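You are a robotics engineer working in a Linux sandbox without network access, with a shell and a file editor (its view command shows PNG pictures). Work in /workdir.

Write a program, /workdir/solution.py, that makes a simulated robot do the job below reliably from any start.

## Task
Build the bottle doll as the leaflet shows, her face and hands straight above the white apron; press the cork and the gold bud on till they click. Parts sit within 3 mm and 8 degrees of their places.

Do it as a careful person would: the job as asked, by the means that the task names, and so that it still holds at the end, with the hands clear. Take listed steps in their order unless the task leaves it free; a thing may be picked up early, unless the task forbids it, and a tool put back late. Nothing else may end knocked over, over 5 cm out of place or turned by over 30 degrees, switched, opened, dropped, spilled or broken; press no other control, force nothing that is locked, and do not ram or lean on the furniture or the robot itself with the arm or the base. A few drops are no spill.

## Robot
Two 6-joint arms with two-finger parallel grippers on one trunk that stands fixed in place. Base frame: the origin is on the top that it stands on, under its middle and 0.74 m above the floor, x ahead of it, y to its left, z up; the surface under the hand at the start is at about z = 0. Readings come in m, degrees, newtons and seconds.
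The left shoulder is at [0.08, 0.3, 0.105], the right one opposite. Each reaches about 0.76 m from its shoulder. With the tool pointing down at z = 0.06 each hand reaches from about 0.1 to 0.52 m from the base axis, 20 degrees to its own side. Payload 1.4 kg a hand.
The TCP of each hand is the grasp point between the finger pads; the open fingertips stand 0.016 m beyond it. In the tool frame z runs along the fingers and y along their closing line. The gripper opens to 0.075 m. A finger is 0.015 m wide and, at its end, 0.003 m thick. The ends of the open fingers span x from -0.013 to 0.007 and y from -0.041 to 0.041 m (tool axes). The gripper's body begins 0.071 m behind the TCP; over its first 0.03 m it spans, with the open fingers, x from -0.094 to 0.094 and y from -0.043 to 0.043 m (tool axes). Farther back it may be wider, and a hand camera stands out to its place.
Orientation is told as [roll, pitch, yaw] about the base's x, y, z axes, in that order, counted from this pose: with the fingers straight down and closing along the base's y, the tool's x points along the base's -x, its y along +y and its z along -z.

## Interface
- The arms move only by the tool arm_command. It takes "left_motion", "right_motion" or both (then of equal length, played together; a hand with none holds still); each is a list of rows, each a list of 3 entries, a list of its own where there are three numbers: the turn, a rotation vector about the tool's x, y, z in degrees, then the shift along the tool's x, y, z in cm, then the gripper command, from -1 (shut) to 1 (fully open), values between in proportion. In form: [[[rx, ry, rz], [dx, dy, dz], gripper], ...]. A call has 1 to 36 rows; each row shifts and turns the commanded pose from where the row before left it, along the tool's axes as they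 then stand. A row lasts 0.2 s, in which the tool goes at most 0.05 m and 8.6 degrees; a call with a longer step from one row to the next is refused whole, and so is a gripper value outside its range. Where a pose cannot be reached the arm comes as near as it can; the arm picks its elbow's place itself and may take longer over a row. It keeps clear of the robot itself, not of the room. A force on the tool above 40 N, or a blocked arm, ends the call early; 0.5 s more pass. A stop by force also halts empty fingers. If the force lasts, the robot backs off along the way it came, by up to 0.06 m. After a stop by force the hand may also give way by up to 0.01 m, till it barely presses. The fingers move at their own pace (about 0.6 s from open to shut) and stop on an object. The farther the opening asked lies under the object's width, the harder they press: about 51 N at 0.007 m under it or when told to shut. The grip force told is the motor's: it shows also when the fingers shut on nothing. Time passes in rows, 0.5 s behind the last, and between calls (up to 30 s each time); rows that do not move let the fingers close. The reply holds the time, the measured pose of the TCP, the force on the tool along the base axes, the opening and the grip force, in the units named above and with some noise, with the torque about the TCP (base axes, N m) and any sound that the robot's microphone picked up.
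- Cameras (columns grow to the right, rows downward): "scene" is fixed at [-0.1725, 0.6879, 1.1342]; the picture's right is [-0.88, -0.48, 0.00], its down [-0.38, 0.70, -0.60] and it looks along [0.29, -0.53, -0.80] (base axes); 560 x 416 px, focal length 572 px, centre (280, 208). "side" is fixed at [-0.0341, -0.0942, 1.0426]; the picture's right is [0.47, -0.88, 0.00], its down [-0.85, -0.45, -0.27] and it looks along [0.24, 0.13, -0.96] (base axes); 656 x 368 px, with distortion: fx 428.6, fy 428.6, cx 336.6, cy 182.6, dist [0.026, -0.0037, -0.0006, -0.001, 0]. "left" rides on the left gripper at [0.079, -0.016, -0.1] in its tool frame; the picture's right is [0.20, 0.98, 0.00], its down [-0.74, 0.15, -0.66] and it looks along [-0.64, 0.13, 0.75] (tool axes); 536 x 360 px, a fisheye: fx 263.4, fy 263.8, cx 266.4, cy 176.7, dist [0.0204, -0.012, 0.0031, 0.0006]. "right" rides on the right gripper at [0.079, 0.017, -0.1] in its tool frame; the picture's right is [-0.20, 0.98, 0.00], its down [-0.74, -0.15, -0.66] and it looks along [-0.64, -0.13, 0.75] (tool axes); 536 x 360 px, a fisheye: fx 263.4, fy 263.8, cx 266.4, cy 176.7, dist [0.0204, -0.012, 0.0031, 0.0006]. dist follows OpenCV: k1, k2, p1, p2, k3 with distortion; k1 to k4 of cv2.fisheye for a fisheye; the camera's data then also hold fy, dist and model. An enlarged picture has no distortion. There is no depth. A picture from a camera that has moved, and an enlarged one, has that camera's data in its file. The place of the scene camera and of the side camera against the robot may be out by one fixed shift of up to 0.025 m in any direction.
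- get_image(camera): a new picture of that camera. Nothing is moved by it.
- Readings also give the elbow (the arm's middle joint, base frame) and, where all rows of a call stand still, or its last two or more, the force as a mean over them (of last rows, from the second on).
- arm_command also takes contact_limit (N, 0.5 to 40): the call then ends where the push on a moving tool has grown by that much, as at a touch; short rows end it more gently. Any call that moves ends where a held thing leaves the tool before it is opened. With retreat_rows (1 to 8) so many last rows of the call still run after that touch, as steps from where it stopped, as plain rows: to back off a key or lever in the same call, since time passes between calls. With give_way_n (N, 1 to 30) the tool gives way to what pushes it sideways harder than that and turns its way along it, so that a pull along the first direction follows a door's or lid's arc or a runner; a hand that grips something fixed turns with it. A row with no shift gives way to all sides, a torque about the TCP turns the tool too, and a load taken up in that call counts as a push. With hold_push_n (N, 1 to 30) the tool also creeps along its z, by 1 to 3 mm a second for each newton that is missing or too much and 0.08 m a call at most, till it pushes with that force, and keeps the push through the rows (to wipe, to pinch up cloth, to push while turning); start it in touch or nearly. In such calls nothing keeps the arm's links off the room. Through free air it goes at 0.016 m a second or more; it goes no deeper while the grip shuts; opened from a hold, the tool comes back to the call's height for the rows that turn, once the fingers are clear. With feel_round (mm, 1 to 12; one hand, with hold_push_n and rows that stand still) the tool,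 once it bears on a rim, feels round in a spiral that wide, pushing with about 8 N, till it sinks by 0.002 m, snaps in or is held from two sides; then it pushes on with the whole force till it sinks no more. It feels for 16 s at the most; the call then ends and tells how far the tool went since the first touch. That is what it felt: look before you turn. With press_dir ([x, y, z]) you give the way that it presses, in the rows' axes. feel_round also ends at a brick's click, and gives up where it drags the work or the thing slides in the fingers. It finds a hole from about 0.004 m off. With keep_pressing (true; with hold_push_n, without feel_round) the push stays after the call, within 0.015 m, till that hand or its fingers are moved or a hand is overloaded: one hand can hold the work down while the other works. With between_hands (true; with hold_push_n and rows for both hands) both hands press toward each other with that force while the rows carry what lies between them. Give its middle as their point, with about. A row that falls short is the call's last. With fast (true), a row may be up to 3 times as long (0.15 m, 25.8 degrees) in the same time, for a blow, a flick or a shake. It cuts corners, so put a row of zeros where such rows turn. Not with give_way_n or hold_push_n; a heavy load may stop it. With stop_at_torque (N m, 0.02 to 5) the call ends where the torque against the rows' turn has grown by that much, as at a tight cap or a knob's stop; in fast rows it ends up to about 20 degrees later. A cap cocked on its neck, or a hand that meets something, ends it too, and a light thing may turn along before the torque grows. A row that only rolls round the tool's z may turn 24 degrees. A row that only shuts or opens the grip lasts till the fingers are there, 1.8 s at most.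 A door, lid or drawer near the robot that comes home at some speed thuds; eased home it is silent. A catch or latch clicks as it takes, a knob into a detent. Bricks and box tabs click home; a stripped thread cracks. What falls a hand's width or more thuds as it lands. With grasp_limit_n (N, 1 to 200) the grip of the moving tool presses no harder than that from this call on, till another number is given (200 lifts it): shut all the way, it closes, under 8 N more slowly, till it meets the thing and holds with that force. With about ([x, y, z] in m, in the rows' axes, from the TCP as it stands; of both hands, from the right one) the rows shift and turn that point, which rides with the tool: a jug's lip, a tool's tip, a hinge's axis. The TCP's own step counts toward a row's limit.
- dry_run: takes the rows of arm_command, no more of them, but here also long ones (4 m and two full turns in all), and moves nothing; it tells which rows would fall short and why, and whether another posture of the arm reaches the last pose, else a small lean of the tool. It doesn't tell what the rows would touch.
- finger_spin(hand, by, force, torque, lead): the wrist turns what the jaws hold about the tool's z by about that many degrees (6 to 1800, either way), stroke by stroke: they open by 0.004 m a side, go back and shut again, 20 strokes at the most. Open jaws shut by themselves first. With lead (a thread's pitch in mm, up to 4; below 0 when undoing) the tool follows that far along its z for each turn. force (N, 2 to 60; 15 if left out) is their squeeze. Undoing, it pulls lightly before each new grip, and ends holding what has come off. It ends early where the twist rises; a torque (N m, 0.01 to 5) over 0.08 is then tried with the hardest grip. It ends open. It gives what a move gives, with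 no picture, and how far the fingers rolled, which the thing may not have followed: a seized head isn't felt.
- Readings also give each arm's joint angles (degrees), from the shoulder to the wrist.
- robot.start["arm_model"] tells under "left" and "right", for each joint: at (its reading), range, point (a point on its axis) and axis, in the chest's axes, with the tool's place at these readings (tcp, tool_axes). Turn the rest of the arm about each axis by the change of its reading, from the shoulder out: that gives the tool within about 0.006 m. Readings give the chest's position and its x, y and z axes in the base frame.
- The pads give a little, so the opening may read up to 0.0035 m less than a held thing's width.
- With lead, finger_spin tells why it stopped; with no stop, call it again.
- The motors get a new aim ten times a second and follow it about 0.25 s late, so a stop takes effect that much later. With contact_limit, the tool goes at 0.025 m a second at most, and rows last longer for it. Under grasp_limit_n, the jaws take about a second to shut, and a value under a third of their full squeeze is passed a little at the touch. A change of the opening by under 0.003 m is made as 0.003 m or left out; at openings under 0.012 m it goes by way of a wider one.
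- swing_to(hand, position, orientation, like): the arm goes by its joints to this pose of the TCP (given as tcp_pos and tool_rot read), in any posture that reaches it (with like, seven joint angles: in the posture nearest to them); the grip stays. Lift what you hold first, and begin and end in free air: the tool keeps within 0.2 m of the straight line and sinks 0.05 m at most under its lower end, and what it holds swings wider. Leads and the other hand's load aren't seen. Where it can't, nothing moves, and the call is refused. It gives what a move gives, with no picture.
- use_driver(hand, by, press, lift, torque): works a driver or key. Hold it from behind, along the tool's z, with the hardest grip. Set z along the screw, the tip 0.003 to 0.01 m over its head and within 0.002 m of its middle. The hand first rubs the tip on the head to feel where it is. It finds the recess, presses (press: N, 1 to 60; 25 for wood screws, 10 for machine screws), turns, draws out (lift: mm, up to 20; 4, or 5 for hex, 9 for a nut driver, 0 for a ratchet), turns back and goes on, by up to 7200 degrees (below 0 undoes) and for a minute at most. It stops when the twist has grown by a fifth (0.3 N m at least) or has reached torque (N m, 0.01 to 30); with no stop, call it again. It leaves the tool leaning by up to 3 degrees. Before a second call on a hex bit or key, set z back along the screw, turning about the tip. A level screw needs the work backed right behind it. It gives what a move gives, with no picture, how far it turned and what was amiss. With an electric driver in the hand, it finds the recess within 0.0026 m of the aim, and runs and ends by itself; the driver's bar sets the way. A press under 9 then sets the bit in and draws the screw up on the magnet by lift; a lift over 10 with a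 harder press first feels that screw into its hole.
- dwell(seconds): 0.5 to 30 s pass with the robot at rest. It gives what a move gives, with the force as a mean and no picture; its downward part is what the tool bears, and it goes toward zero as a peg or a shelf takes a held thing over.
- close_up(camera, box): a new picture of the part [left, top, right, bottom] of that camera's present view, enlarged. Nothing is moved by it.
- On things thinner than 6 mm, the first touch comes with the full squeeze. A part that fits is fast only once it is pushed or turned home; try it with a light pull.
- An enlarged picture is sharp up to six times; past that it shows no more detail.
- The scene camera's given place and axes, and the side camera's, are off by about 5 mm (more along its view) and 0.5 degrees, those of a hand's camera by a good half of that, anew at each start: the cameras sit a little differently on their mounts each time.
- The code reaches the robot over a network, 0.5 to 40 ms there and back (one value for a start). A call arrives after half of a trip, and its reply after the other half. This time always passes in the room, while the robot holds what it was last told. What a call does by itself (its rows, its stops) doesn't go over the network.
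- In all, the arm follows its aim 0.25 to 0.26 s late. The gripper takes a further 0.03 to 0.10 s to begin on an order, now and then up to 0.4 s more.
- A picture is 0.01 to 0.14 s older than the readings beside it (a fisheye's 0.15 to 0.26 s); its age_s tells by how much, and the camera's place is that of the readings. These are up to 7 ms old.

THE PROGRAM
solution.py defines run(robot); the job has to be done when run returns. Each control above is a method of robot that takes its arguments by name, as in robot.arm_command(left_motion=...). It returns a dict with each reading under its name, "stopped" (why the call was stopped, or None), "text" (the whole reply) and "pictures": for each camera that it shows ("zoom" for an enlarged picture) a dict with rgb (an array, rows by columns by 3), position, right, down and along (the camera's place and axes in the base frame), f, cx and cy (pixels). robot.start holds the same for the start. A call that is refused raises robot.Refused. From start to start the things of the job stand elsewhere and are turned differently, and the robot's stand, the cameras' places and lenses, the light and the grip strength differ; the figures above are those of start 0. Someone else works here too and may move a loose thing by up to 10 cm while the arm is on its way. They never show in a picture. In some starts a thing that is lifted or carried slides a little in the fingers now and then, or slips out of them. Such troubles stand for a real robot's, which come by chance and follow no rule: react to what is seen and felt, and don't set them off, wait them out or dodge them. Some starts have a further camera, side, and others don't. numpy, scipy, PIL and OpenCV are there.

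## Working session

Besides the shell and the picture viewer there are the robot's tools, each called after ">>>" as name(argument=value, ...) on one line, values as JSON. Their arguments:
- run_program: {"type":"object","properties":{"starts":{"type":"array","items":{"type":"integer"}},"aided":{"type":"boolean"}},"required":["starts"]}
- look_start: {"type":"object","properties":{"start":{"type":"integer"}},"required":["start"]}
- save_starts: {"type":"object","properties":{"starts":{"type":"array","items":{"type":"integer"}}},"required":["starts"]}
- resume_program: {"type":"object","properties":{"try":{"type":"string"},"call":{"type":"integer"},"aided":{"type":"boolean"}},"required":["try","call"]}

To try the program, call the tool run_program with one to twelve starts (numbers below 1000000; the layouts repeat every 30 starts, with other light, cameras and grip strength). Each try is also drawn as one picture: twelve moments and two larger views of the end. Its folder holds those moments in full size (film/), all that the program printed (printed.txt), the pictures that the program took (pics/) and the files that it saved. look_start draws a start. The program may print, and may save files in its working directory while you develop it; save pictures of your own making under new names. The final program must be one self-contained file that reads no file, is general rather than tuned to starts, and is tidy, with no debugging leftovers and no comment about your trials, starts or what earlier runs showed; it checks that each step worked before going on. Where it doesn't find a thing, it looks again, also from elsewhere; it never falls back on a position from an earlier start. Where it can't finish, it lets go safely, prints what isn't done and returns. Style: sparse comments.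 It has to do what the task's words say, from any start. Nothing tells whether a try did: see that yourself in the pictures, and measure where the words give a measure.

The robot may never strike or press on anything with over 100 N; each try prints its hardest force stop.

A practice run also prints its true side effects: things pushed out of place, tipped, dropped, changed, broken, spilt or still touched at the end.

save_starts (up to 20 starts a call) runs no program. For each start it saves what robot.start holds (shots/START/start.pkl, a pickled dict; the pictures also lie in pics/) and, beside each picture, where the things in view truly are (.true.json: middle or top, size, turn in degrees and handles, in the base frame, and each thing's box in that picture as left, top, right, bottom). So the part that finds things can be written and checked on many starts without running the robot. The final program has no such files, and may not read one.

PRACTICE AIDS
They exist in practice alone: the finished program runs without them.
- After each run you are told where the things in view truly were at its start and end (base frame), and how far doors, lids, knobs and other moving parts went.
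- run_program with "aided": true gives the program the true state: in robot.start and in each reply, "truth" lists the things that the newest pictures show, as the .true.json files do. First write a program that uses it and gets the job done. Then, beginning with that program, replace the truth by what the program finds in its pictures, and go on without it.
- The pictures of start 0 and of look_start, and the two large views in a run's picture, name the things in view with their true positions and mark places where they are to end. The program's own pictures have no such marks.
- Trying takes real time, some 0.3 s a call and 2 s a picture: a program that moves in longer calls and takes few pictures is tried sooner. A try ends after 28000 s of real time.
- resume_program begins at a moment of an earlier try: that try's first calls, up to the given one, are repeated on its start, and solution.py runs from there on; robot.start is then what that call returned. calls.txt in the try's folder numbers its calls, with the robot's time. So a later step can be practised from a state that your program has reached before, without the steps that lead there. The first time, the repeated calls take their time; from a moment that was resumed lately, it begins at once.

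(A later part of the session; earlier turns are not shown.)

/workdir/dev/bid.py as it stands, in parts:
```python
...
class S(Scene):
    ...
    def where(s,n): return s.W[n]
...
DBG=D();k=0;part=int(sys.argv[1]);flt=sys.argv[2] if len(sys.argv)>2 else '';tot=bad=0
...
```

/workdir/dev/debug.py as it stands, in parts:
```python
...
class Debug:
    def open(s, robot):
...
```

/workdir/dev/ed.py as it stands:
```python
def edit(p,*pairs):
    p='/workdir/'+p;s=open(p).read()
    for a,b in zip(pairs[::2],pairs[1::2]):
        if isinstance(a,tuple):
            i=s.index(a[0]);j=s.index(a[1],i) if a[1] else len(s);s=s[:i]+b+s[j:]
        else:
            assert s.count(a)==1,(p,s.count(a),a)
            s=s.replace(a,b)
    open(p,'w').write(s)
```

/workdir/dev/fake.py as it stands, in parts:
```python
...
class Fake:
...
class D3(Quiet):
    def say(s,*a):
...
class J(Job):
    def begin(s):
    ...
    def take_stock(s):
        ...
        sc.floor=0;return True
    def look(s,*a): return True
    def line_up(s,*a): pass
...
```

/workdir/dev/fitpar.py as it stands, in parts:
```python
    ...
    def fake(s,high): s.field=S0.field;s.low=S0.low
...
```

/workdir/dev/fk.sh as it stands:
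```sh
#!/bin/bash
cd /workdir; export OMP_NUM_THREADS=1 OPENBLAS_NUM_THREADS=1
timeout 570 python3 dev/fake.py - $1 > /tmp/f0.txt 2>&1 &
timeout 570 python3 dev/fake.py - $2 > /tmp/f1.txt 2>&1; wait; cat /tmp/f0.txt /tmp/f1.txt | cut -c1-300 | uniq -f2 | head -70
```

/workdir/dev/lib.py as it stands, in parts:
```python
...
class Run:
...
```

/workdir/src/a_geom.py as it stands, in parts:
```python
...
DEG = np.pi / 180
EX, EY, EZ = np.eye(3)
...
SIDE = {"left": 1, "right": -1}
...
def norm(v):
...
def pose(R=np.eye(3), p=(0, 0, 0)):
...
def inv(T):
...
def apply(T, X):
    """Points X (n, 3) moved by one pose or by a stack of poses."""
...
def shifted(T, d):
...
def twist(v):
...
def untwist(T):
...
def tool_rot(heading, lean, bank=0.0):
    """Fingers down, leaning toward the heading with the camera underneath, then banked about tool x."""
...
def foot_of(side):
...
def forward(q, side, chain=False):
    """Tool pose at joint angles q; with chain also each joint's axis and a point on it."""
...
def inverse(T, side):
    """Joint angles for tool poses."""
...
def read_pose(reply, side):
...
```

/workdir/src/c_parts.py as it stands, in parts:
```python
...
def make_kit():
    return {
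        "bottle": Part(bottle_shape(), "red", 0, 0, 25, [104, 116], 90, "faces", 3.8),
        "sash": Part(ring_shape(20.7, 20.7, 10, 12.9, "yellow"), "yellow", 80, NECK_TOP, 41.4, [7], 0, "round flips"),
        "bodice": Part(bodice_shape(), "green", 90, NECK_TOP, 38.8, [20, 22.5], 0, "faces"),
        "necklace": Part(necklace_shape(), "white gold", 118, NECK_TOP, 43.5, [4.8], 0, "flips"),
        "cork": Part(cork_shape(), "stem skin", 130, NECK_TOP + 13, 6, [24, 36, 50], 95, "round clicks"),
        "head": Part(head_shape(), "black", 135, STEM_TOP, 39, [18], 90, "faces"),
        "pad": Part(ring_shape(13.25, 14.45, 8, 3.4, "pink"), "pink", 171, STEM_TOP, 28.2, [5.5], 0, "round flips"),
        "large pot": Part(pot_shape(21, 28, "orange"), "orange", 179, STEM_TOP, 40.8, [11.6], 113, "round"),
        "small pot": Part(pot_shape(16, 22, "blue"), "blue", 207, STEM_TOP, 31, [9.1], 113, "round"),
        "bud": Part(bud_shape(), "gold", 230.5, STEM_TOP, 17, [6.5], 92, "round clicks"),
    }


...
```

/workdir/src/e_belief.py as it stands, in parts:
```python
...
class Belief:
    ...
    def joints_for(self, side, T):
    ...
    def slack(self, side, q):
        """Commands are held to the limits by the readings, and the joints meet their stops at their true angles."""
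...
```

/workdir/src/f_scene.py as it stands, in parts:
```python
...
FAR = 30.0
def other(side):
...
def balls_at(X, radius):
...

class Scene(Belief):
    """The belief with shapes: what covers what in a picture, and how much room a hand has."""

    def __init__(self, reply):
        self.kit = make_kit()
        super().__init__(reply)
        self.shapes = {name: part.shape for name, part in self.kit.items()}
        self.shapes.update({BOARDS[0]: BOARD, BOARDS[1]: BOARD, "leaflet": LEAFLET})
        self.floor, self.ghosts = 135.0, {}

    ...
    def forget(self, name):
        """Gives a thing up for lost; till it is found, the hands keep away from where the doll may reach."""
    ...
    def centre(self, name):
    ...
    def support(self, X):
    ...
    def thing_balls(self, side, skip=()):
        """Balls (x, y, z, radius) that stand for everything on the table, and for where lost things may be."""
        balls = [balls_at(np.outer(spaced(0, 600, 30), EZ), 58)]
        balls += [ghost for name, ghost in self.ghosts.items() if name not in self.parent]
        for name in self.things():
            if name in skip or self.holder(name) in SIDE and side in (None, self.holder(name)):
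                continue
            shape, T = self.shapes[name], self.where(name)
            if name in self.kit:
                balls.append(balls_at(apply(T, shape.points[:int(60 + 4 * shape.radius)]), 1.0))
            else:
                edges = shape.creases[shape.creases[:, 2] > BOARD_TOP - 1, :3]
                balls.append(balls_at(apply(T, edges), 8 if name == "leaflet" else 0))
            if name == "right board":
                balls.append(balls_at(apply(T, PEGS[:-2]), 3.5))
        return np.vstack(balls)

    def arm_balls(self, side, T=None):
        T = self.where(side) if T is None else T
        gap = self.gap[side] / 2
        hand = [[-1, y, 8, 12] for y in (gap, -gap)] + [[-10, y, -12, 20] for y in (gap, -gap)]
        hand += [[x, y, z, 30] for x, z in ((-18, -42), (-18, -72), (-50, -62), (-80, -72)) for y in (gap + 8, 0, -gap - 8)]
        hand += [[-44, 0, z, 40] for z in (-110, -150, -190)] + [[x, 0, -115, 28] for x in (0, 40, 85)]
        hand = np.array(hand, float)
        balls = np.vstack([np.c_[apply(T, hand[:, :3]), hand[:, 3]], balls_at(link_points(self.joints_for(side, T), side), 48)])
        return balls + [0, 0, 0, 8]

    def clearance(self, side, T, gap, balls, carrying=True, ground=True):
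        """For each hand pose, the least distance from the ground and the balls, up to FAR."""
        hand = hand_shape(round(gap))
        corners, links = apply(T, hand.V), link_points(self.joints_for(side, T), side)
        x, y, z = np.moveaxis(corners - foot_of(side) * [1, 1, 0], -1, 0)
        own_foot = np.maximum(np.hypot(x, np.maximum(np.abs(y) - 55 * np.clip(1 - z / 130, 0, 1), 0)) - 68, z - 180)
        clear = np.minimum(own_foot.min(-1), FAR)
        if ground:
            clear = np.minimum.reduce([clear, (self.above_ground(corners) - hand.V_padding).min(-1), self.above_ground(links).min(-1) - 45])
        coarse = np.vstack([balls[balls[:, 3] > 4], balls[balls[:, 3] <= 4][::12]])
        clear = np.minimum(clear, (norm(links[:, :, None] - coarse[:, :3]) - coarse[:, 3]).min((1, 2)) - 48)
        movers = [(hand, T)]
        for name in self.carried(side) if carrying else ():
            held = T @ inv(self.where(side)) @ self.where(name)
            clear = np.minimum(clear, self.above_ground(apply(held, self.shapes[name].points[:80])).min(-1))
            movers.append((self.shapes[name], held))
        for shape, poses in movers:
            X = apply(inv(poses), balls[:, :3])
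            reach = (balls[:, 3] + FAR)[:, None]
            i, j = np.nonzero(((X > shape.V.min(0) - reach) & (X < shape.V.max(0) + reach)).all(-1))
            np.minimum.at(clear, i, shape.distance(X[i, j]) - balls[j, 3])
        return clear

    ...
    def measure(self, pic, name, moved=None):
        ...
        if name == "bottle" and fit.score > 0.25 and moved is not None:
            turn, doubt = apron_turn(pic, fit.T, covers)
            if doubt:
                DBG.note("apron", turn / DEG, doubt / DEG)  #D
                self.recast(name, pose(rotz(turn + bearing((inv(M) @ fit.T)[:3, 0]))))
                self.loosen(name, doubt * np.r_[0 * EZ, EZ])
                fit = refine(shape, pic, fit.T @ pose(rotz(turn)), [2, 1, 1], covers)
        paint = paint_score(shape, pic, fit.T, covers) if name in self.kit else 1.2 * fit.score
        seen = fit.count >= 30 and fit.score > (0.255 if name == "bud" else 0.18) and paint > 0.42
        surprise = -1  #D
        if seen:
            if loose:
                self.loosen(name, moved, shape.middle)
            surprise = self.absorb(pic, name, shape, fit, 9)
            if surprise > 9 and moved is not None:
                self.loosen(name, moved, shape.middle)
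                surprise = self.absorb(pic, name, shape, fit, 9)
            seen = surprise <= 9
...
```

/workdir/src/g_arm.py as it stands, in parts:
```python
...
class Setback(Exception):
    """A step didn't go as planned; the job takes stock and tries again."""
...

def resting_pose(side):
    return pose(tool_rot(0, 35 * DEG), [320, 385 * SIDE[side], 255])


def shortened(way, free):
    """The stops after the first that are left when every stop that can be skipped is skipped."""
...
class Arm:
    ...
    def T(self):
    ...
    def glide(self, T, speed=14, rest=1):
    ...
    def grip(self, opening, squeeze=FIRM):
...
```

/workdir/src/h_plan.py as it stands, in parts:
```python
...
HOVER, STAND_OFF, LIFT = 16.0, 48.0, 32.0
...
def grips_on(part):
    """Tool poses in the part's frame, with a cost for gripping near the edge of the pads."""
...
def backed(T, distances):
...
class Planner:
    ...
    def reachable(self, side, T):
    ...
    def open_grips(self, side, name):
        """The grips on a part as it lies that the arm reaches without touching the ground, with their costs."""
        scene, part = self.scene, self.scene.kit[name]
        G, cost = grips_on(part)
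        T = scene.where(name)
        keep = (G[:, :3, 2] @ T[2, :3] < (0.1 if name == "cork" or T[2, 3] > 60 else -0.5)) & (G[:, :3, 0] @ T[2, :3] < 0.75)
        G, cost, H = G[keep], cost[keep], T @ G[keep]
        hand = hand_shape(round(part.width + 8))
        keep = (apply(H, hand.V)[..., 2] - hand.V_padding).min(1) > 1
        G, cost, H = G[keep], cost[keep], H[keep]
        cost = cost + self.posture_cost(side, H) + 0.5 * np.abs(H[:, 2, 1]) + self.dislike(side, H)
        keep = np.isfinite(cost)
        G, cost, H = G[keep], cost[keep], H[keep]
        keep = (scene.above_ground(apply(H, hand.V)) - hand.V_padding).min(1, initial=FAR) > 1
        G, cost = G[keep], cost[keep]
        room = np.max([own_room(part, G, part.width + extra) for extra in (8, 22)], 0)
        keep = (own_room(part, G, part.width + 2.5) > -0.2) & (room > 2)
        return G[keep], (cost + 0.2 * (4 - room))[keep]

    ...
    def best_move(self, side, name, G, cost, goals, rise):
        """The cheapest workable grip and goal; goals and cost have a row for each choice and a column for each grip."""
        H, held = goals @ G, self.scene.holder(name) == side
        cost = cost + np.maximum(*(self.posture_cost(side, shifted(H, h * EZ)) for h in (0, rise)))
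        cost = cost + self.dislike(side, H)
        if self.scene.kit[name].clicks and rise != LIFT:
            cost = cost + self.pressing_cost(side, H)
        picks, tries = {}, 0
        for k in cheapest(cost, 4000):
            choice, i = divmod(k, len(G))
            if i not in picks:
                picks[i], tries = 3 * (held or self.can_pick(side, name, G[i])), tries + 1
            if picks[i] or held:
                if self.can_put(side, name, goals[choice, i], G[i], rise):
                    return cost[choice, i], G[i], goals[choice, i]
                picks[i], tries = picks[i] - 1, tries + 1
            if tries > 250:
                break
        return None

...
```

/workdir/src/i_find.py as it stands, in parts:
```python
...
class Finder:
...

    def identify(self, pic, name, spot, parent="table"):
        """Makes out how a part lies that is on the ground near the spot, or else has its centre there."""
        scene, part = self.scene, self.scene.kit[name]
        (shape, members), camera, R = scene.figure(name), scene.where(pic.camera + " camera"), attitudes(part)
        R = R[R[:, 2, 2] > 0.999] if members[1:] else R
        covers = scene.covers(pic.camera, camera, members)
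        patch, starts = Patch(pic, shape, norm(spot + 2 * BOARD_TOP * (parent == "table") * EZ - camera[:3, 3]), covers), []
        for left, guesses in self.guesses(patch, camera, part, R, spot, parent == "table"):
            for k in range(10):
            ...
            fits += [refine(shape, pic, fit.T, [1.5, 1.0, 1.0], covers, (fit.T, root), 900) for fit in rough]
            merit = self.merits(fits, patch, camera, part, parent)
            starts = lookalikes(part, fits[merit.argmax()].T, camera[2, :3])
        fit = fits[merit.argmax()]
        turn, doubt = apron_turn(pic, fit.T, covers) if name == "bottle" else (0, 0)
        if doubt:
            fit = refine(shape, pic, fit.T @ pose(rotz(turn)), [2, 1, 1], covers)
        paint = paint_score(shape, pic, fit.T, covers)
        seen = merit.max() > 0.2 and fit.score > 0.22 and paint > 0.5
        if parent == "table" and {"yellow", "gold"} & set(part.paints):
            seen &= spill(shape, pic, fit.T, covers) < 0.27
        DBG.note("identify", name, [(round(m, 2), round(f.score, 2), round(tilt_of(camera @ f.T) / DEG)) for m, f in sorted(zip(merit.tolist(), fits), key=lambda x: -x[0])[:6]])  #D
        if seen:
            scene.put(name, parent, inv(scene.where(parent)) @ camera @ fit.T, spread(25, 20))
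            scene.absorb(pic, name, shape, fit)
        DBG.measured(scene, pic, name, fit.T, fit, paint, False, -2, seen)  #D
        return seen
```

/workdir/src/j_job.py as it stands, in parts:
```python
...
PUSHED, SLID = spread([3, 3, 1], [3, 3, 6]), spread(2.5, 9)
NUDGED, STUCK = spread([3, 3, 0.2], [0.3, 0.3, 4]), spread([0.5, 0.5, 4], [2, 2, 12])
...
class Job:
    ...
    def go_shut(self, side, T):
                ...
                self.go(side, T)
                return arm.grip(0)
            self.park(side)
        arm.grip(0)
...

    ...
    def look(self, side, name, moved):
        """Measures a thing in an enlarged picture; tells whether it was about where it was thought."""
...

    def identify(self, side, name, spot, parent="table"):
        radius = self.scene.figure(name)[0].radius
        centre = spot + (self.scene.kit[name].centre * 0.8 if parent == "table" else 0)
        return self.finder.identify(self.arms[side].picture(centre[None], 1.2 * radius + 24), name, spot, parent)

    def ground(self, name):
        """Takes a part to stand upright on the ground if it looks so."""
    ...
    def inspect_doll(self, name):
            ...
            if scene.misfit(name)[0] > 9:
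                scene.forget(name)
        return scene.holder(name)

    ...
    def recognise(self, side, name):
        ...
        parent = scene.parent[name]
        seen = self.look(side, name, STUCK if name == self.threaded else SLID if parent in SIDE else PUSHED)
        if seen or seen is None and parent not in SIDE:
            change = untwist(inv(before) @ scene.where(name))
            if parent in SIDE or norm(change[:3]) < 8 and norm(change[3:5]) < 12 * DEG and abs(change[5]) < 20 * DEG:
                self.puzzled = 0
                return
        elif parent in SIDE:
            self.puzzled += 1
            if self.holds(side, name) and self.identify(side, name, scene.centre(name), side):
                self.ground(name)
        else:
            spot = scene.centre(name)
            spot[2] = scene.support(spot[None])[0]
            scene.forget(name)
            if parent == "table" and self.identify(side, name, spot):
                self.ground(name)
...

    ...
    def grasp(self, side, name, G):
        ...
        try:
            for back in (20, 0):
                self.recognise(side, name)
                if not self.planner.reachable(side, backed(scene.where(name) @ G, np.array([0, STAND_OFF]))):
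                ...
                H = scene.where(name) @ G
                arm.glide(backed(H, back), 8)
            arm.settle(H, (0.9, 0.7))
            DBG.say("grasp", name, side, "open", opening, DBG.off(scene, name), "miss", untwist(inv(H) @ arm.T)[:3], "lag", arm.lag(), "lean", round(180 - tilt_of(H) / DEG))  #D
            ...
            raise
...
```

```bash
cd /workdir && cat > /tmp/q.py <<'E'
exec(open('/workdir/dev/lib.py').read())
for d in sorted(glob.glob('runs/01[68]_start*')):
    r=Run(d);T={s:read_pose(r.start,s) for s in SIDE};out=[];log={}
    for i,c in enumerate(r.calls[1:],1):
        if c[0]!='arm_command': continue
        s=[k for k in c[1] if k.endswith('motion')][0][:-7]
        T0=T[s]
        for w,x,g in c[1][s+'_motion']: T[s]=T[s]@twist(np.r_[np.array(x)*10,np.array(w)*DEG])
        R=read_pose(c[2],s)
        if c[2]['stopped'] or any('out of reach' in k for k in c[2]): T[s]=R;continue
        lag=(T[s]-R)[:3,3];mv=norm((T[s]-T0)[:3,3]);log[i]=(s,lag,mv,(inverse(T[s],s)-inverse(R,s))/DEG,c[2][s+'_contact_force'])
        if c[2][s+'_finger_gap']>0.02 and 15<mv<32 and c[1][s+'_motion'][0][2]>-1: out.append(norm(lag))
    print(d[5:],len(out),np.percentile(out,[25,50,75,90,100]).round(1))
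    if d.endswith('018_start125'):
        for i in list(range(252,263))+list(range(290,299))+list(range(346,354)):
            if i in log: print('   ',i,*log[i])
E
python3 /tmp/q.py
```

```text
016_start102 42 [1.6 3.1 4.3 5.  6.5]
016_start104 27 [1.6 2.3 3.2 4.6 5.3]
016_start107 38 [1.9 2.5 3.4 4.2 4.8]
016_start110 38 [2.  2.9 3.5 5.1 5.2]
016_start111 38 [2.1 2.5 3.1 3.6 4.2]
016_start112 44 [1.6 2.4 4.2 4.7 6.2]
016_start113 37 [1.6 2.3 3.5 4.2 5.7]
016_start115 46 [1.8 3.2 4.3 4.8 6. ]
016_start116 35 [2.1 2.8 3.9 4.3 4.7]
016_start119 39 [1.8 3.  4.4 5.6 6.2]
016_start95 54 [ 2.5  3.8  6.4  6.9 17.6]
016_start97 39 [1.8 2.3 3.1 4.  4.9]
018_start120 32 [2.  2.6 4.3 5.5 5.8]
018_start121 44 [1.8 2.3 3.3 3.5 5.3]
018_start122 43 [2.4 3.3 4.1 5.  5.8]
018_start123 48 [1.9 2.7 4.2 6.  7.9]
018_start125 31 [2.1 2.8 4.  4.6 8.2]
    252 right [ 0.32 -1.18  3.14] 214.42702010655884 [-1.18  0.09 -0.47 -0.05  1.25  0.  ] [0.6, -0.5, 1.4]
    253 right [ 0.86 -0.6  -0.56] 348.7477157361955 [-0.13  0.19 -0.2   0.22  0.18 -0.38] [-2.4, 0.1, -2.5]
    254 right [-2.26 -0.56 -2.53] 441.3385551110997 [-0.15  0.14  0.3   0.24  0.25 -0.21] [-0.5, -0.2, 0.1]
    256 right [-1.78  1.27 -2.39] 28.515866607392294 [ 0.3   0.03  0.39 -0.26 -0.3   0.28] [0.4, -0.8, 0.8]
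    258 right [-3.32  1.54 -7.31] 21.188673846759322 [ 0.32  0.6   0.64 -0.46 -0.16  0.06] [0.4, -2.5, 2.7]
    259 right [-2.62  1.34 -3.11] 1.0658141036401503e-14 [ 0.32  0.1   0.38 -0.1  -0.27  0.27] [-0.1, -0.1, 1.2]
    260 right [-1.92  1.04 -1.81] 1.0658141036401503e-14 [ 0.26  0.11  0.03  0.29 -0.24  0.2 ] [-0.4, 0.4, 0.3]
    261 right [0.39 0.16 7.28] 48.32307891389987 [-0.09 -0.94 -0.16  0.36  0.3  -0.12] [0.5, 0.2, -1.1]
    262 right [-3.44 -0.63  4.06] 265.6291748220777 [-0.29 -0.91  0.55 -0.37  0.53  0.04] [4.8, -0.9, 2.6]
    290 right [-0.57 -0.98  3.39] 43.94685666624409 [-0.22 -0.56  0.08  0.25  0.31  0.  ] [1.8, 0.2, -0.5]
    292 right [1.29 0.73 0.28] 28.369145078666165 [ 0.06  0.18 -0.15 -0.27  0.05  0.18] [-2.3, 0.8, -0.4]
    294 right [ 1.43  2.1  -2.25] 21.374071136392207 [ 0.35  0.5  -0.07 -0.69 -0.37  0.44] [-1.7, -1.4, -0.2]
    295 right [ 2.03  3.26 -3.56] 2.863662898806308 [ 0.57  0.77 -0.19 -0.87 -0.65  0.53] [-2.4, -1.9, 1.9]
    296 right [-0.99  1.4  -5.18] 2.0015261493490564 [ 0.32  0.63  0.01 -0.06 -0.41  0.21] [-2.7, -1.4, 1.9]
    297 right [-3.72  0.4  -6.75] 3.2907243754545243 [ 0.19  0.57  0.17  0.61 -0.21 -0.08] [-0.7, -1.4, 2.5]
    298 right [-3.22 -0.4  -5.65] 0.0 [ 0.11  0.4   0.09  0.78 -0.32 -0.23] [-0.1, 1.2, 1.2]
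    347 right [ 0.29  2.53 -0.96] 27.49895628532167 [ 0.15  0.41 -0.14  0.24  0.46  0.41] [0.3, 0.5, 1.4]
    349 right [-0.03  2.14 -1.61] 21.774617140213333 [ 0.09  0.12  0.39 -0.38  0.46  0.22] [0.8, -1.1, 0.8]
    350 right [-0.31  3.8  -2.74] 2.29000932029463 [ 0.2   0.31  0.5  -0.38  0.69  0.34] [0.7, -2.7, 3.1]
    351 right [-0.82  5.05 -3.79] 1.9520497165551174 [ 0.29  0.59  0.43 -0.15  0.83  0.27] [1.0, -2.0, 3.9]
    352 right [-1.23  6.4  -4.84] 1.7172657190179839 [ 0.44  0.66  0.6  -0.21  0.85  0.24] [-0.8, -1.3, 3.6]
    353 right [-1.43  4.4  -4.84] 3.197442310920451e-14 [ 0.42  0.42  0.7  -0.44  0.19  0.22] [-1.2, 0.2, 2.6]
018_start127 39 [1.8 2.1 3.8 4.2 4.8]
018_start128 48 [1.9 3.2 4.7 5.3 6.7]
018_start130 43 [1.8 2.5 3.4 4.1 4.6]
018_start133 39 [1.4 2.5 4.  4.5 5.5]
018_start134 38 [1.8 2.5 3.7 4.9 5.8]
018_start145 47 [2.1 2.8 3.5 4.3 5.4]
018_start146 35 [1.9 2.3 3.4 4.1 5.1]
```

```bash
cd /workdir && cat > /tmp/q.py <<'E'
exec(open('/workdir/dev/lib.py').read())
A=[]
for d in sorted(glob.glob('runs/01[568]_start*')):
    r=Run(d);T={s:read_pose(r.start,s) for s in SIDE};log={}
    for i,c in enumerate(r.calls[1:],1):
        if c[0]!='arm_command': continue
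        s=[k for k in c[1] if k.endswith('motion')][0][:-7]
        T0=T[s]
        for w,x,g in c[1][s+'_motion']: T[s]=T[s]@twist(np.r_[np.array(x)*10,np.array(w)*DEG])
        R=read_pose(c[2],s)
        if c[2]['stopped'] or any('out of reach' in k for k in c[2]): T[s]=R;continue
        log[i]=((T[s]-R)[:3,3]@R[:3,:3],untwist(inv(T0)@T[s])[:3],c[1][s+'_motion'][0][2])
        if i-2 in log and r.calls[i-1][0]=='close_up' and 15<log[i][1][2]<25 and 22<log[i-2][1][2]<34 and log[i][2]>-1: A.append((log[i-2][0],log[i][0]))
A=np.array(A);print(len(A))
for k in (0,.5,.7,.85,1):
    e=A[:,1]-k*A[:,0];print(k,'all',np.percentile(norm(e),[50,90,99]).round(1),'y',np.percentile(np.abs(e[:,1]),[50,90,99]).round(1))
print('at 20 back, y',np.percentile(np.abs(A[:,0,1]),[50,90,99]))
E
python3 /tmp/q.py
```

```text
373
0 all [2.1 3.6 9.4] y [0.8 2.  4.2]
0.5 all [1.4 2.6 5.3] y [0.5 1.3 2.6]
0.7 all [1.2 2.4 4.3] y [0.5 1.2 2.6]
0.85 all [1.2 2.3 4.2] y [0.4 1.2 2.5]
1 all [1.2 2.3 4.1] y [0.5 1.2 2.3]
at 20 back, y [0.76 1.86 4.  ]
```

```bash
cd /workdir && cat > /tmp/q.py <<'E'
import pickle,glob,collections
C=collections.defaultdict(collections.Counter)
for d in sorted(glob.glob('runs/0*_start*')):
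    try: L=pickle.load(open(d+'/log.pkl','rb'))
    except Exception: continue
    S=set()
    for m in L['meas']:
        if m.get('parent')=='table' and m.get('truth') and m['name'] in('head','large pot','small pot','bud','pad','bodice','cork','bottle'): S.add((m['name'],m['truth']['tilt']))
    for n,t in S: C[n][t]+=1
for n in C: print(n,sorted(C[n].items()))
E
python3 /tmp/q.py; cat dev/bid.sh; cat dev/bid.py 2>/dev/null | head -60
```

```text
export OMP_NUM_THREADS=1 OPENBLAS_NUM_THREADS=1; cd /workdir; (timeout 570 python3 dev/bid.py 0 "$1" > /tmp/b0.txt 2>&1 & timeout 570 python3 dev/bid.py 1 "$1" > /tmp/b1.txt 2>&1; wait); cat /tmp/b0.txt /tmp/b1.txt | cut -c1-240
# identify benchmark on logged pictures: bid.py part(0/1) [filter]
exec(open('/workdir/dev/lib.py').read())
np.set_printoptions(precision=1)
kit=make_kit()
class S(Scene):
    def __init__(s,m):
        s.kit=kit;s.shapes={n:p.shape for n,p in kit.items()};s.shapes.update({BOARDS[0]:BOARD,BOARDS[1]:BOARD,'leaflet':LEAFLET})
        s.W={n:m['camera']@P for n,P in m['poses'].items()};s.W[m['side']+' camera']=m['camera'];s.W['table']=pose();s.gap=m['gap']
        s.parent={n:'table' for n in m['poses'] if n not in SIDE and n!=m['name']};s.floor=0
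    def where(s,n): return s.W[n]
    def put(s,*a): pass
    def absorb(s,*a): pass
class D(Quiet):
    def measured(s,scene,pic,name,M,fit,paint,loose,su,seen): s.out=fit,paint,seen
    def note(s,*a): s.txt=a
DBG=D();k=0;part=int(sys.argv[1]);flt=sys.argv[2] if len(sys.argv)>2 else '';tot=bad=0
for d in sorted(glob.glob('runs/0*')):
    if not os.path.exists(d+'/log.pkl') or d<'runs/008': continue
    r=Run(d)
    for m in r.meas:
        n,t=m['name'],m['truth']
        if n not in kit or t is None or not np.array_equal(m['M'],m['T']) or m['count']==0 or m['parent']!='table' and m['parent'] is not None or d<'runs/013' or flt not in f'{d} {m["pic"]} {n}': continue
        k+=1
        if part>=0 and k%2!=part: continue
        pic=r.pic(m['pic']);pic.gain=m['gain'];sc=S(m);cam=m['camera'];c=1000*np.array(t['centre'])
        uv=pic.project(apply(inv(cam),[c]))[0]
        if not pic.holds(uv,30) or n=='bottle' and m['call']>200: continue
        ray=cam[:3,:3]@pic.rays(pic.size/2)
        for g in (0,18):
            x=cam[:3,3]+ray*(g+.8*kit[n].centre[2]-cam[2,3])/ray[2];x[2]=g
            if sc.support(x[None])[0]==g: break
        t0=time.time();Finder(sc).identify(pic,n,x);fit,paint,seen=DBG.out;T=cam@fit.T
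        off=apply(T,[BBOX[n]])[0]-c;tl=tilt_of(T)/DEG;dt=abs(tl-t['tilt'])
        if kit[n].flips: dt=min(dt,abs(180-tl-t['tilt']))
        dy=wrap(bearing(T[:3,0])-(t['yaw']-90)*DEG)/DEG*(kit[n].faces and t['tilt']<10)
        ok=seen and norm(off)<12 and dt<8 and (abs(dy)<10 or n=='bottle');tot+=1;bad+=not ok
        if not ok or flt or fit.score<.33 or paint<.56: print('ok ' if ok else 'BAD',d[5:],m['pic'],n,'was',m['seen'],'now',seen,f'sc {fit.score:.2f} pt {paint:.2f} off',off,f'tilt {tl:.0f}/{t["tilt"]} dy {dy:.0f} spot',x-c,f'{time.time()-t0:.1f}s',DBG.txt[2][:4] if not ok else '',flush=True)
print(tot,'bad',bad)Traceback (most recent call last):
  File "/tmp/q.py", line 7, in <module>
    for m in L['meas']:
             ~^^^^^^^^
TypeError: list indices must be integers or slices, not str
```

```bash
cd /workdir && sed -i "s/    S=set()/    if not isinstance(L,dict): continue\n    S=set()/" /tmp/q.py && python3 /tmp/q.py; dev/bid.sh head
```

```text
small pot [(0, 47), (15, 1), (19, 1), (30, 2), (60, 1), (62, 1), (66, 1), (113, 4)]
bud [(0, 54), (101, 2)]
head [(0, 45), (4, 2), (39, 4), (40, 2), (65, 4), (90, 3), (93, 4), (141, 5)]
bodice [(0, 55)]
cork [(0, 55), (2, 1), (87, 1)]
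large pot [(0, 45), (18, 2), (31, 1), (35, 1), (54, 2), (62, 2), (113, 2)]
bottle [(0, 55), (1, 1), (7, 1), (19, 1), (38, 1), (80, 1), (88, 1), (89, 1), (90, 1)]
pad [(0, 39), (45, 2), (47, 1), (52, 1), (54, 2), (56, 2), (59, 2), (179, 1), (180, 6)]bash: dev/bid.sh: Permission denied
```

```bash
cd /workdir && cat > /tmp/e19.py <<'E'
exec(open('/workdir/dev/ed.py').read())
edit('src/c_parts.py','''39, [18], 90, "faces")''','''39, [18], 0, "faces")''')
edit('src/f_scene.py',
'''class Scene(Belief):''',
'''def upper_arm(side, T):
    """Balls for an arm's foot and upper arm, with the room that the other arm has to leave them."""
    foot, shoulder, elbow = forward(inverse(T, side), side, True)[2][:3]
    return balls_at(np.vstack([np.linspace(foot * [1, 1, 0], foot, 3), np.linspace(shoulder, elbow, 8)]), 64)


def resting_pose(side):
    return pose(tool_rot(0, 35 * DEG), [320, 385 * SIDE[side], 255])


class Scene(Belief):''',
'''        self.floor, self.ghosts = 135.0, {}''','''        self.floor, self.ghosts, self.score = 135.0, {}, 0.0''',
'''        balls += [ghost for name, ghost in self.ghosts.items() if name not in self.parent]
''',
'''        balls += [ghost for name, ghost in self.ghosts.items() if name not in self.parent]
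        if side:
            balls.append(upper_arm(other(side), resting_pose(other(side))))
''',
'''        return balls + [0, 0, 0, 8]''','''        return np.vstack([balls + [0, 0, 0, 8], upper_arm(side, T)])''',
'''        seen = fit.count >= 30 and fit.score > (0.255 if name == "bud" else 0.18) and paint > 0.42
''',
'''        seen, self.score = fit.count >= 30 and fit.score > (0.255 if name == "bud" else 0.18) and paint > 0.42, fit.score
''')
edit('src/g_arm.py','''def resting_pose(side):
    return pose(tool_rot(0, 35 * DEG), [320, 385 * SIDE[side], 255])


''','')
edit('src/i_find.py',
'''    def identify(self, pic, name, spot, parent="table"):''','''    def identify(self, pic, name, spot, parent, least):''',
'''fit.score > 0.22 and paint > 0.5''','''fit.score > least and paint > 0.5''')
edit('src/j_job.py',
'''    def identify(self, side, name, spot, parent="table"):''','''    def identify(self, side, name, spot, parent="table", least=0.22):''',
'''1.2 * radius + 24), name, spot, parent)''','''1.2 * radius + 24), name, spot, parent, least)''',
'''        seen = self.look(side, name, STUCK if name == self.threaded else SLID if parent in SIDE else PUSHED)
        if seen or seen is None and parent not in SIDE:
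            change''',
'''        seen = self.look(side, name, STUCK if name == self.threaded else SLID if parent in SIDE else PUSHED)
        spot = scene.centre(name)
        if parent == "table":
            spot[2] = scene.support(spot[None])[0]
        doubtful = seen and scene.score < 0.32 and parent in (side, "table") and name != self.threaded
        if doubtful and self.identify(side, name, spot, parent, 1.25 * scene.score + 0.02):
            self.ground(name)
        elif seen or seen is None and parent not in SIDE:
            change''',
'''self.identify(side, name, scene.centre(name), side):''','''self.identify(side, name, spot, side):''',
'''            spot = scene.centre(name)
            spot[2] = scene.support(spot[None])[0]
            scene.forget(name)
''','''            scene.forget(name)
''',
'''            for back in (20, 0):
''','''            for back, move in ((20, arm.glide), (0, arm.nudge)):
''',
'''                arm.glide(backed(H, back), 8)
''','''                move(backed(H, back), 8)
''',
'''            arm.grip(0)
            DBG.say("gap"''',
'''            if norm((arm.T - H)[:3, 3]) > 3.5 + len(self.planner.shunned):
                raise Setback(f"the fingers don't get round the {name}")
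            arm.grip(0)
            DBG.say("gap"''')
edit('dev/bid.py','identify(pic,n,x)','identify(pic,n,x,"table",0.22)')
E
python3 /tmp/e19.py && python3 dev/build.py dev && bash dev/bid.sh head | grep -v "^ok.*sc 0.[456]"; bash dev/fk.sh 0,5 6,25
```

```text
2734 lines
BAD 014_start84 82 head was False now False sc 0.10 pt 0.61 off [-0.2 13.1 -5.4] tilt 157/0 dy -2 spot [-33.6  76.7 -18. ] 5.7s [(0.09, 0.1, 157), (0.07, 0.09, 156), (0.07, 0.1, 156), (0.06, 0.09, 156)]
BAD 016_start95 100 head was False now True sc 0.39 pt 0.84 off [-0.7 -0.5  2.2] tilt 115/65 dy -0 spot [  8.3  37.8 -21. ] 5.0s [(0.38, 0.39, 115), (0.38, 0.47, 65), (0.38, 0.39, 115), (0.38, 0.39, 115)]
ok  018_start125 18 head was True now True sc 0.37 pt 0.84 off [-0.2 -2.2  1.2] tilt 91/93 dy -0 spot [ -9.2  -6.7 -17. ] 6.8s 
31 bad 2
ok  013_start29 18 head was True now True sc 0.36 pt 0.72 off [-1.7 -3.4  5.3] tilt 0/0 dy 0 spot [  3.8  14.2 -36. ] 8.6s 
ok  018_start123 18 head was True now True sc 0.39 pt 0.76 off [ 1.9 -1.1  1.9] tilt 90/90 dy 0 spot [ -1.5 -10.  -17. ] 6.2s 
32 bad 0
Traceback (most recent call last):
  File "/workdir/dev/fake.py", line 73, in <module>
    try: j.build();j.withdraw()
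  File "/workdir/src/j_job.py", line 635, in build
    if not self.persist(24, self.step, name):
           ~~~~~~~~~~~~^^^^^^^^^^^^^^^^^^^^^
  File "/workdir/src/j_job.py", line 623, in persist
    if step(*arguments):
  File "/workdir/src/j_job.py", line 603, in step
    return self.place_bottle() if name == "bottle" else self.place(name)
           ~~~~~~~~~~~~~~~~~^^
  File "/workdir/src/j_job.py", line 548, in place_bottle
    self.pick(side, "bottle", G)
    ~~~~~~~~~^^^^^^^^^^^^^^^^^^^
  File "/workdir/src/j_job.py", line 251, in pick
    self.grasp(side, name, G)
    ~~~~~~~~~~^^^^^^^^^^^^^^^
  File "/workdir/src/j_job.py", line 227, in grasp
    self.recognise(side, name)
  File "/workdir/src/j_job.py", line 197, in recognise
    if doubtful and self.identify(side, name, spot, parent, 1.25 * scene.score + 0.02):
                    ~~~~~~~~~~~~~^^^^^^^^^^^^^^^^^^^^^^^^^^^^^^^^^^^^^^^^^^^^^^^^^^^^^
  File "/workdir/src/j_job.py", line 104, in identify
    return self.finder.identify(self.arms[side].picture(centre[None], 1.2 * radius + 24), name, spot, parent, least)
                                ~~~~~~~~~~~~~~~~~~~~~~~^^^^^^^^^^^^^^^^^^^^^^^^^^^^^^^^^
  File "/workdir/src/g_arm.py", line 198, in picture
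    data = self.robot.close_up(camera=self.side, box=[u - half, v - half, u + half, v + half])["pictures"]["zoom"]
           ^^^^^^^^^^^^^^^^^^^
AttributeError: 'Fake' object has no attribute 'close_up'
Traceback (most recent call last):
  File "/workdir/dev/fake.py", line 73, in <module>
    try: j.build();j.withdraw()
  File "/workdir/src/j_job.py", line 635, in build
    if not self.persist(24, self.step, name):
           ~~~~~~~~~~~~^^^^^^^^^^^^^^^^^^^^^
  File "/workdir/src/j_job.py", line 623, in persist
    if step(*arguments):
  File "/workdir/src/j_job.py", line 603, in step
    return self.place_bottle() if name == "bottle" else self.place(name)
           ~~~~~~~~~~~~~~~~~^^
  File "/workdir/src/j_job.py", line 548, in place_bottle
    self.pick(side, "bottle", G)
    ~~~~~~~~~^^^^^^^^^^^^^^^^^^^
  File "/workdir/src/j_job.py", line 251, in pick
    self.grasp(side, name, G)
    ~~~~~~~~~~^^^^^^^^^^^^^^^
  File "/workdir/src/j_job.py", line 227, in grasp
    self.recognise(side, name)
  File "/workdir/src/j_job.py", line 197, in recognise
    if doubtful and self.identify(side, name, spot, parent, 1.25 * scene.score + 0.02):
                    ~~~~~~~~~~~~~^^^^^^^^^^^^^^^^^^^^^^^^^^^^^^^^^^^^^^^^^^^^^^^^^^^^^
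  File "/workdir/src/j_job.py", line 104, in identify
    return self.finder.identify(self.arms[side].picture(centre[None], 1.2 * radius + 24), name, spot, parent, least)
                                ~~~~~~~~~~~~~~~~~~~~~~~^^^^^^^^^^^^^^^^^^^^^^^^^^^^^^^^^
  File "/workdir/src/g_arm.py", line 198, in picture
    data = self.robot.close_up(camera=self.side, box=[u - half, v - half, u + half, v + half])["pictures"]["zoom"]
           ^^^^^^^^^^^^^^^^^^^
AttributeError: 'Fake' object has no attribute 'close_up'
```

```bash
cd /workdir && python3 - <<'E'
exec(open('/workdir/dev/ed.py').read())
edit('dev/fake.py','    def look(s,*a): return True','    def look(s,*a): s.scene.score=1;return True')
E
sed 's/^DBG=D();/_m=Finder.merits\ndef mm(s,fits,patch,camera,part,parent):\n    m=_m(s,fits,patch,camera,part,parent);c=patch.slide(np.array([f.T for f in fits]),0,0)[0]\n    for i in np.argsort(-m)[:5]: print(round(m[i],2),round(fits[i].score,2),round(fits[i].length),round(c[i]\/c.max(),2),round(tilt_of(camera@fits[i].T)\/DEG),apply(camera@fits[i].T,patch.shape.points)[:,2].min().round(1))\n    return m\nFinder.merits=mm\nDBG=D();/' dev/bid.py > /tmp/bid2.py && python3 /tmp/bid2.py -1 "016_start95 100 head"; bash dev/fk.sh 0,5 6,25
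```

```text
0.37 0.37 197 1.0 112 1.2
0.04 0.13 207 0.7 81 -0.3
0.02 0.07 212 0.99 73 -6.6
-0.0 0.11 247 0.63 108 -4.9
-0.01 0.11 217 0.62 34 -0.9
0.38 0.39 197 0.92 115 1.3
0.38 0.47 185 0.72 65 1.3
0.38 0.39 196 0.92 115 1.3
0.38 0.39 196 0.92 115 1.3
0.38 0.39 194 0.92 115 1.3
BAD 016_start95 100 head was False now True sc 0.39 pt 0.84 off [-0.7 -0.5  2.2] tilt 115/65 dy -0 spot [  8.3  37.8 -21. ] 5.7s [(0.38, 0.39, 115), (0.38, 0.47, 65), (0.38, 0.39, 115), (0.38, 0.39, 115)]
1 bad 1
   45 SETBACK the small pot can't be gripped
0 45s 433s 274 [310.   0.] t0, sd, sash 1.11, bodic 1.24, neckl 1.43, cork 1.83, lean30 dq7, head 1.2, pad 1.55, large 0.82, small None, small None, FAIL small pot
5 45s 610s 386 [310.    0.1] t0, sd, sash 1.11, bodic 1.17, neckl 1.44, cork 1.84, lean30 dq7, head None, t34, sd, head 1.19, pad 1.76, large 0.76, small 1.11, bud 3.08, lean38 dq12
6 49s 709s 430 [310.   0.] t0, sd, sash 1.08, bodic 1.1, neckl 1.43, cork 1.84, lean30 dq7, head None, t49, sd, head None, t4, sd, head 1.39, pad 1.63, large 1.15, small 1.4, bud 3.14, lean38 dq12
25 38s 609s 385 [310.3   0.3] t0, sd, sash 1.05, bodic 1.17, neckl 1.43, cork 1.84, lean30 dq7, head None, t82, sd, head 0.73, pad 1.47, large 0.87, small 1.08, bud 2.97, lean53 dq10
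```

```bash
cd /workdir && sed -n 100,123p src/a_geom.py; sed -n 150,200p src/a_geom.py; cat > /tmp/q.py <<'E'
import sys;sys.argv=['x','0','0']
exec(open('/workdir/dev/fake.py').read())
N=0;T0=time.time();LOG=[];r=Fake(pickle.load(open(f'shots/{N}/start.pkl','rb')));j=J(r);r.job=j;j.begin();j.take_stock();sc=j.scene;P=j.planner;name='small pot';part=sc.kit[name]
for n in ('head','pad','large pot'): sc.forget(n)
for side in SIDE:
    G,cost=grips_on(part);T=sc.where(name);H=T@G
    k=(H[:,2,2]<-0.5)&(H[:,2,0]<.75);print(side,len(G),k.sum());H=H[k]
    q=sc.joints_for(side,H);sl=sc.slack(side,q);print('slack>3',(sl>3*DEG).sum(),'>0',(sl>0).sum(),'max',sl.max()/DEG,q[sl.argmax()]/DEG)
    G,cost=P.open_grips(side,name);print('open',len(G));H=T@G
    if len(G):
        res=[(P.reachable(side,shifted(h,LIFT*EZ)),P.reachable(side,backed(h,np.array([0,12,28,STAND_OFF]))),sc.clearance(side,backed(h,np.array([0,12,28,STAND_OFF])),39,sc.thing_balls(side,[name]),False).min()) for h in H[::3]]
        res=np.array(res,float);print(res[:,0].sum(),res[:,1].sum(),np.sort(res[:,2])[-10:],np.sort(res[(res[:,0]*res[:,1])>0,2])[-10:])
        i=np.argmax(res[:,2]+100*res[:,0]*res[:,1]);print(H[::3][i],sc.joints_for(side,H[::3][i])/DEG,cost[::3][i],(cost<cost[::3][i]).sum())
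E
python3 /tmp/q.py
```

```text
def spaced(low, high, step):
    return np.arange(low, high + step / 2, step)


def blend(A, B, s):
    w = rotvec(A[:3, :3].T @ B[:3, :3])
    return pose(A[:3, :3] @ rot(np.outer(s, w)), A[:3, 3] + np.outer(s, B[:3, 3] - A[:3, 3]))


# ---------------------------------------------------------------- arm kinematics

UPPER_ARM, FOREARM, FOREARM_BEND, WRIST = 264.0, 252.24, 13.76 * DEG, 74.0
WRIST_TO_TCP = np.array([44.0, 0.0, 166.3])
JOINT_LOW = np.array([-140, -88, 2, -88, -88, -118]) * DEG
JOINT_HIGH = np.array([140, 118, 175, 88, 88, 118]) * DEG
STIFFNESS = np.array([80, 80, 80, 10, 10, 10]) * 1000.0


def foot_of(side):
    return np.array([60.0, 300.0 * SIDE[side], 105.1])


def inverse(T, side):
    """Joint angles for tool poses."""
    x, z = T[..., :3, 0], T[..., :3, 2]
    w = T[..., :3, 3] - T[..., :3, :3] @ WRIST_TO_TCP - foot_of(side)
    a = bearing(w)
    out = np.stack([np.cos(a), np.sin(a), 0 * a], -1)
    pitch = np.arctan2(np.sum(z * out, -1), z[..., 2]) % (2 * np.pi)
    r = np.hypot(w[..., 0], w[..., 1]) - 20 - WRIST * np.sin(pitch)
    h = w[..., 2] - WRIST * np.cos(pitch)
    cos = (r * r + h * h - UPPER_ARM ** 2 - FOREARM ** 2) / (2 * UPPER_ARM * FOREARM)
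    bend = np.arccos(np.clip(cos, -1, 1))
    b = np.arctan2(r, h) - np.arctan2(FOREARM * np.sin(bend), UPPER_ARM + FOREARM * np.cos(bend))
    c = bend + FOREARM_BEND
    e = np.arcsin(np.clip(np.sum(z * np.cross(EZ, out), -1), -1, 1))
    x0 = np.cos(pitch)[..., None] * out - np.sin(pitch)[..., None] * EZ
    f = np.arctan2(np.sum(x * np.cross(z, x0), -1), np.sum(x * x0, -1))
    return np.stack([a, b, c, pitch - b - c, e, f], -1)


def slack_of(q):
    """How far each posture is from a joint limit, a stretched elbow or a wrist in line."""
    slack = np.minimum(q - JOINT_LOW, JOINT_HIGH - q).min(-1)
    return np.minimum(np.minimum(slack, q[..., 2] - FOREARM_BEND - 20 * DEG), 0.5 * (76 * DEG - np.abs(q[..., 4])))


def pushing(q, side, force):
    """The joint angles to ask for so that the soft joints stay at q and the tool exerts the force."""
    T, axes, points = forward(q, side, True)
    return q + np.sum(np.cross(axes, T[..., None, :3, 3] - points) * np.asarray(force)[..., None, :], -1) / STIFFNESS


def read_pose(reply, side):
    R = Rotation.from_euler("xyz", reply[side + "_tool_rot"], degrees=True).as_matrix() @ DOWN
    return pose(R, 1000 * np.array(reply[side + "_tcp_pos"]))


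# ---------------------------------------------------------------- cameras

class Picture:
    """One picture with its lens; told is the camera pose that came with it."""

    def __init__(self, data, camera):
        self.camera, self.rgb, self.gain = camera, data["rgb"], np.ones(3, np.float32)
        self.f = np.array([data["f"], data.get("fy", data["f"])], float)
        self.c = np.array([data["cx"], data["cy"]], float) - 0.5
        self.model, self.k = data.get("model"), data.get("dist")
        self.size = np.array(self.rgb.shape[1::-1])
        u, _, vt = np.linalg.svd(np.c_[data["right"], data["down"], data["along"]])
        self.told = pose(u @ vt, 1000 * np.array(data["position"]))

    def project(self, X):
left 9216 2880
slack>3 171 >0 176 max 37.36918463653678 [-80.4  41.8  87.9 -10.5  -0.3  -1. ]
open 32
8.0 11.0 [-58.7 -56.7 -34.3 -34.3 -34.3 -27.9 -27.9 -25.7 -24.9 -23. ] [-94.6 -58.7 -56.7 -34.3 -34.3 -27.9 -24.9 -23. ]
[[   0.2    0.9   -0.2  167.2]
 [   0.7   -0.3   -0.7 -300. ]
 [  -0.7    0.    -0.7   36. ]
 [   0.     0.     0.     1. ]] [-75.3  55.   50.7  33.9 -24.6  25.5] 1.0577805747904883 7
right 9216 2880
slack>3 1736 >0 1782 max 27.260660520174785 [ -3.7 -34.4 147.1  60.5  -0.2   1.4]
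open 1285
410.0 370.0 [1.8 1.9 1.9 2.6 2.9 2.9 3.  3.7 3.8 4.1] [1.8 1.8 1.9 1.9 2.6 2.9 3.  3.7 3.8 4.1]
[[  -0.9    0.1   -0.5  170.3]
 [   0.1    1.     0.  -306.5]
 [   0.5    0.    -0.9   37.4]
 [   0.     0.     0.     1. ]] [ -4.4   9.2 129.1  72.4   0.3   0.7] 1.1699349135645027 849
```

```bash
cd /workdir && cat > /tmp/e20.py <<'E'
exec(open('/workdir/dev/ed.py').read())
edit('src/f_scene.py',
'''        x, y, z = np.moveaxis(corners - foot_of(side) * [1, 1, 0], -1, 0)
        own_foot = np.maximum(np.hypot(x, np.maximum(np.abs(y) - 55 * np.clip(1 - z / 130, 0, 1), 0)) - 68, z - 180)
        clear = np.minimum(own_foot.min(-1), FAR)
''','''        clear = np.minimum(off_own_foot(side, corners), FAR)
''',
'''def resting_pose(side):''',
'''def off_own_foot(side, corners):
    x, y, z = np.moveaxis(corners - foot_of(side) * [1, 1, 0], -1, 0)
    return np.maximum(np.hypot(x, np.maximum(np.abs(y) - 55 * np.clip(1 - z / 130, 0, 1), 0)) - 68, z - 180).min(-1)


def resting_pose(side):''')
edit('src/h_plan.py',
'''        keep = np.isfinite(cost)
        G, cost, H = G[keep], cost[keep], H[keep]
''','''        room = np.minimum(*(off_own_foot(side, apply(H, hand.V - back * EZ)) for back in (0, STAND_OFF)))
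        keep, cost = np.isfinite(cost) & (room > 1), cost + np.maximum(12 - room, 0) / 12
        G, cost, H = G[keep], cost[keep], H[keep]
''',
'''            choice, i = divmod(k, len(G))
''','''            choice, i = divmod(k, len(G))
            if tries > 150 and i % 5:
                continue
''',
'''            if tries > 250:''','''            if tries > 300:''')
E
python3 /tmp/e20.py && python3 dev/build.py dev && python3 /tmp/q.py | tail -8;  bash dev/fk.sh 0,1,7 3,26,8
```

```text
2740 lines
right 9216 2880
slack>3 1736 >0 1782 max 27.260660520174785 [ -3.7 -34.4 147.1  60.5  -0.2   1.4]
open 89
30.0 25.0 [1.8 1.8 1.8 2.  2.3 2.8 2.9 3.  3.7 3.7] [1.7 1.8 1.8 1.8 1.8 2.3 2.8 3.  3.7 3.7]
[[  -0.3    0.9   -0.3  168.3]
 [   0.6    0.4    0.6 -313.1]
 [   0.7    0.    -0.7   35.7]
 [   0.     0.     0.     1. ]] [-41.1  17.6 131.7  73.5  16.3  18. ] 1.2124704197834808 21
0 36s 607s 384 [310.   0.] t0, sd, sash 1.14, bodic 1.24, neckl 1.43, cork 1.83, lean30 dq7, head 1.2, pad 1.55, large 0.82, small None, t0, sd, small 1.15, bud 3.19, lean38 dq12
1 51s 636s 395 [300.4  39.7] t0, sd, sash 1.05, bodic 1.17, neckl 1.43, cork 1.81, lean30 dq7, head None, t11, sd, head 0.99, pad 1.75, large 0.78, small 2.05, bud 3.24, lean46 dq12
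7 36s 561s 359 [310.3   0.3] t0, sd, sash 1.05, bodic 1.22, neckl 1.43, cork 1.84, lean30 dq7, head 1.27, pad 1.03, large 2.21, small 1.03, bud 3.11, lean38 dq12
3 45s 633s 392 [310.  -0.] t0, sd, t0, sd, sash 1.14, bodic 1.13, neckl 1.44, cork 1.84, lean30 dq7, head 1.07, pad 1.97, large 1.03, small 1.54, bud 3.17, lean38 dq12
26 43s 570s 359 [329. -18.] sash 1.06, bodic 1.16, neckl 1.43, cork 1.87, lean30 dq7, head 1.31, pad 1.07, large 1.26, small 1.04, bud 3.19, lean38 dq11
8 60s 722s 444 [310.3  -0.3] t0, sd, sash 1.05, bodic 1.12, neckl 1.44, cork 1.84, lean30 dq7, head None, t99, sd, head None, t67, sd, head None, t3, sd, head 1.27, pad 1.57, large 0.74, small 1.4, bud 3.01, lean38 dq12
```

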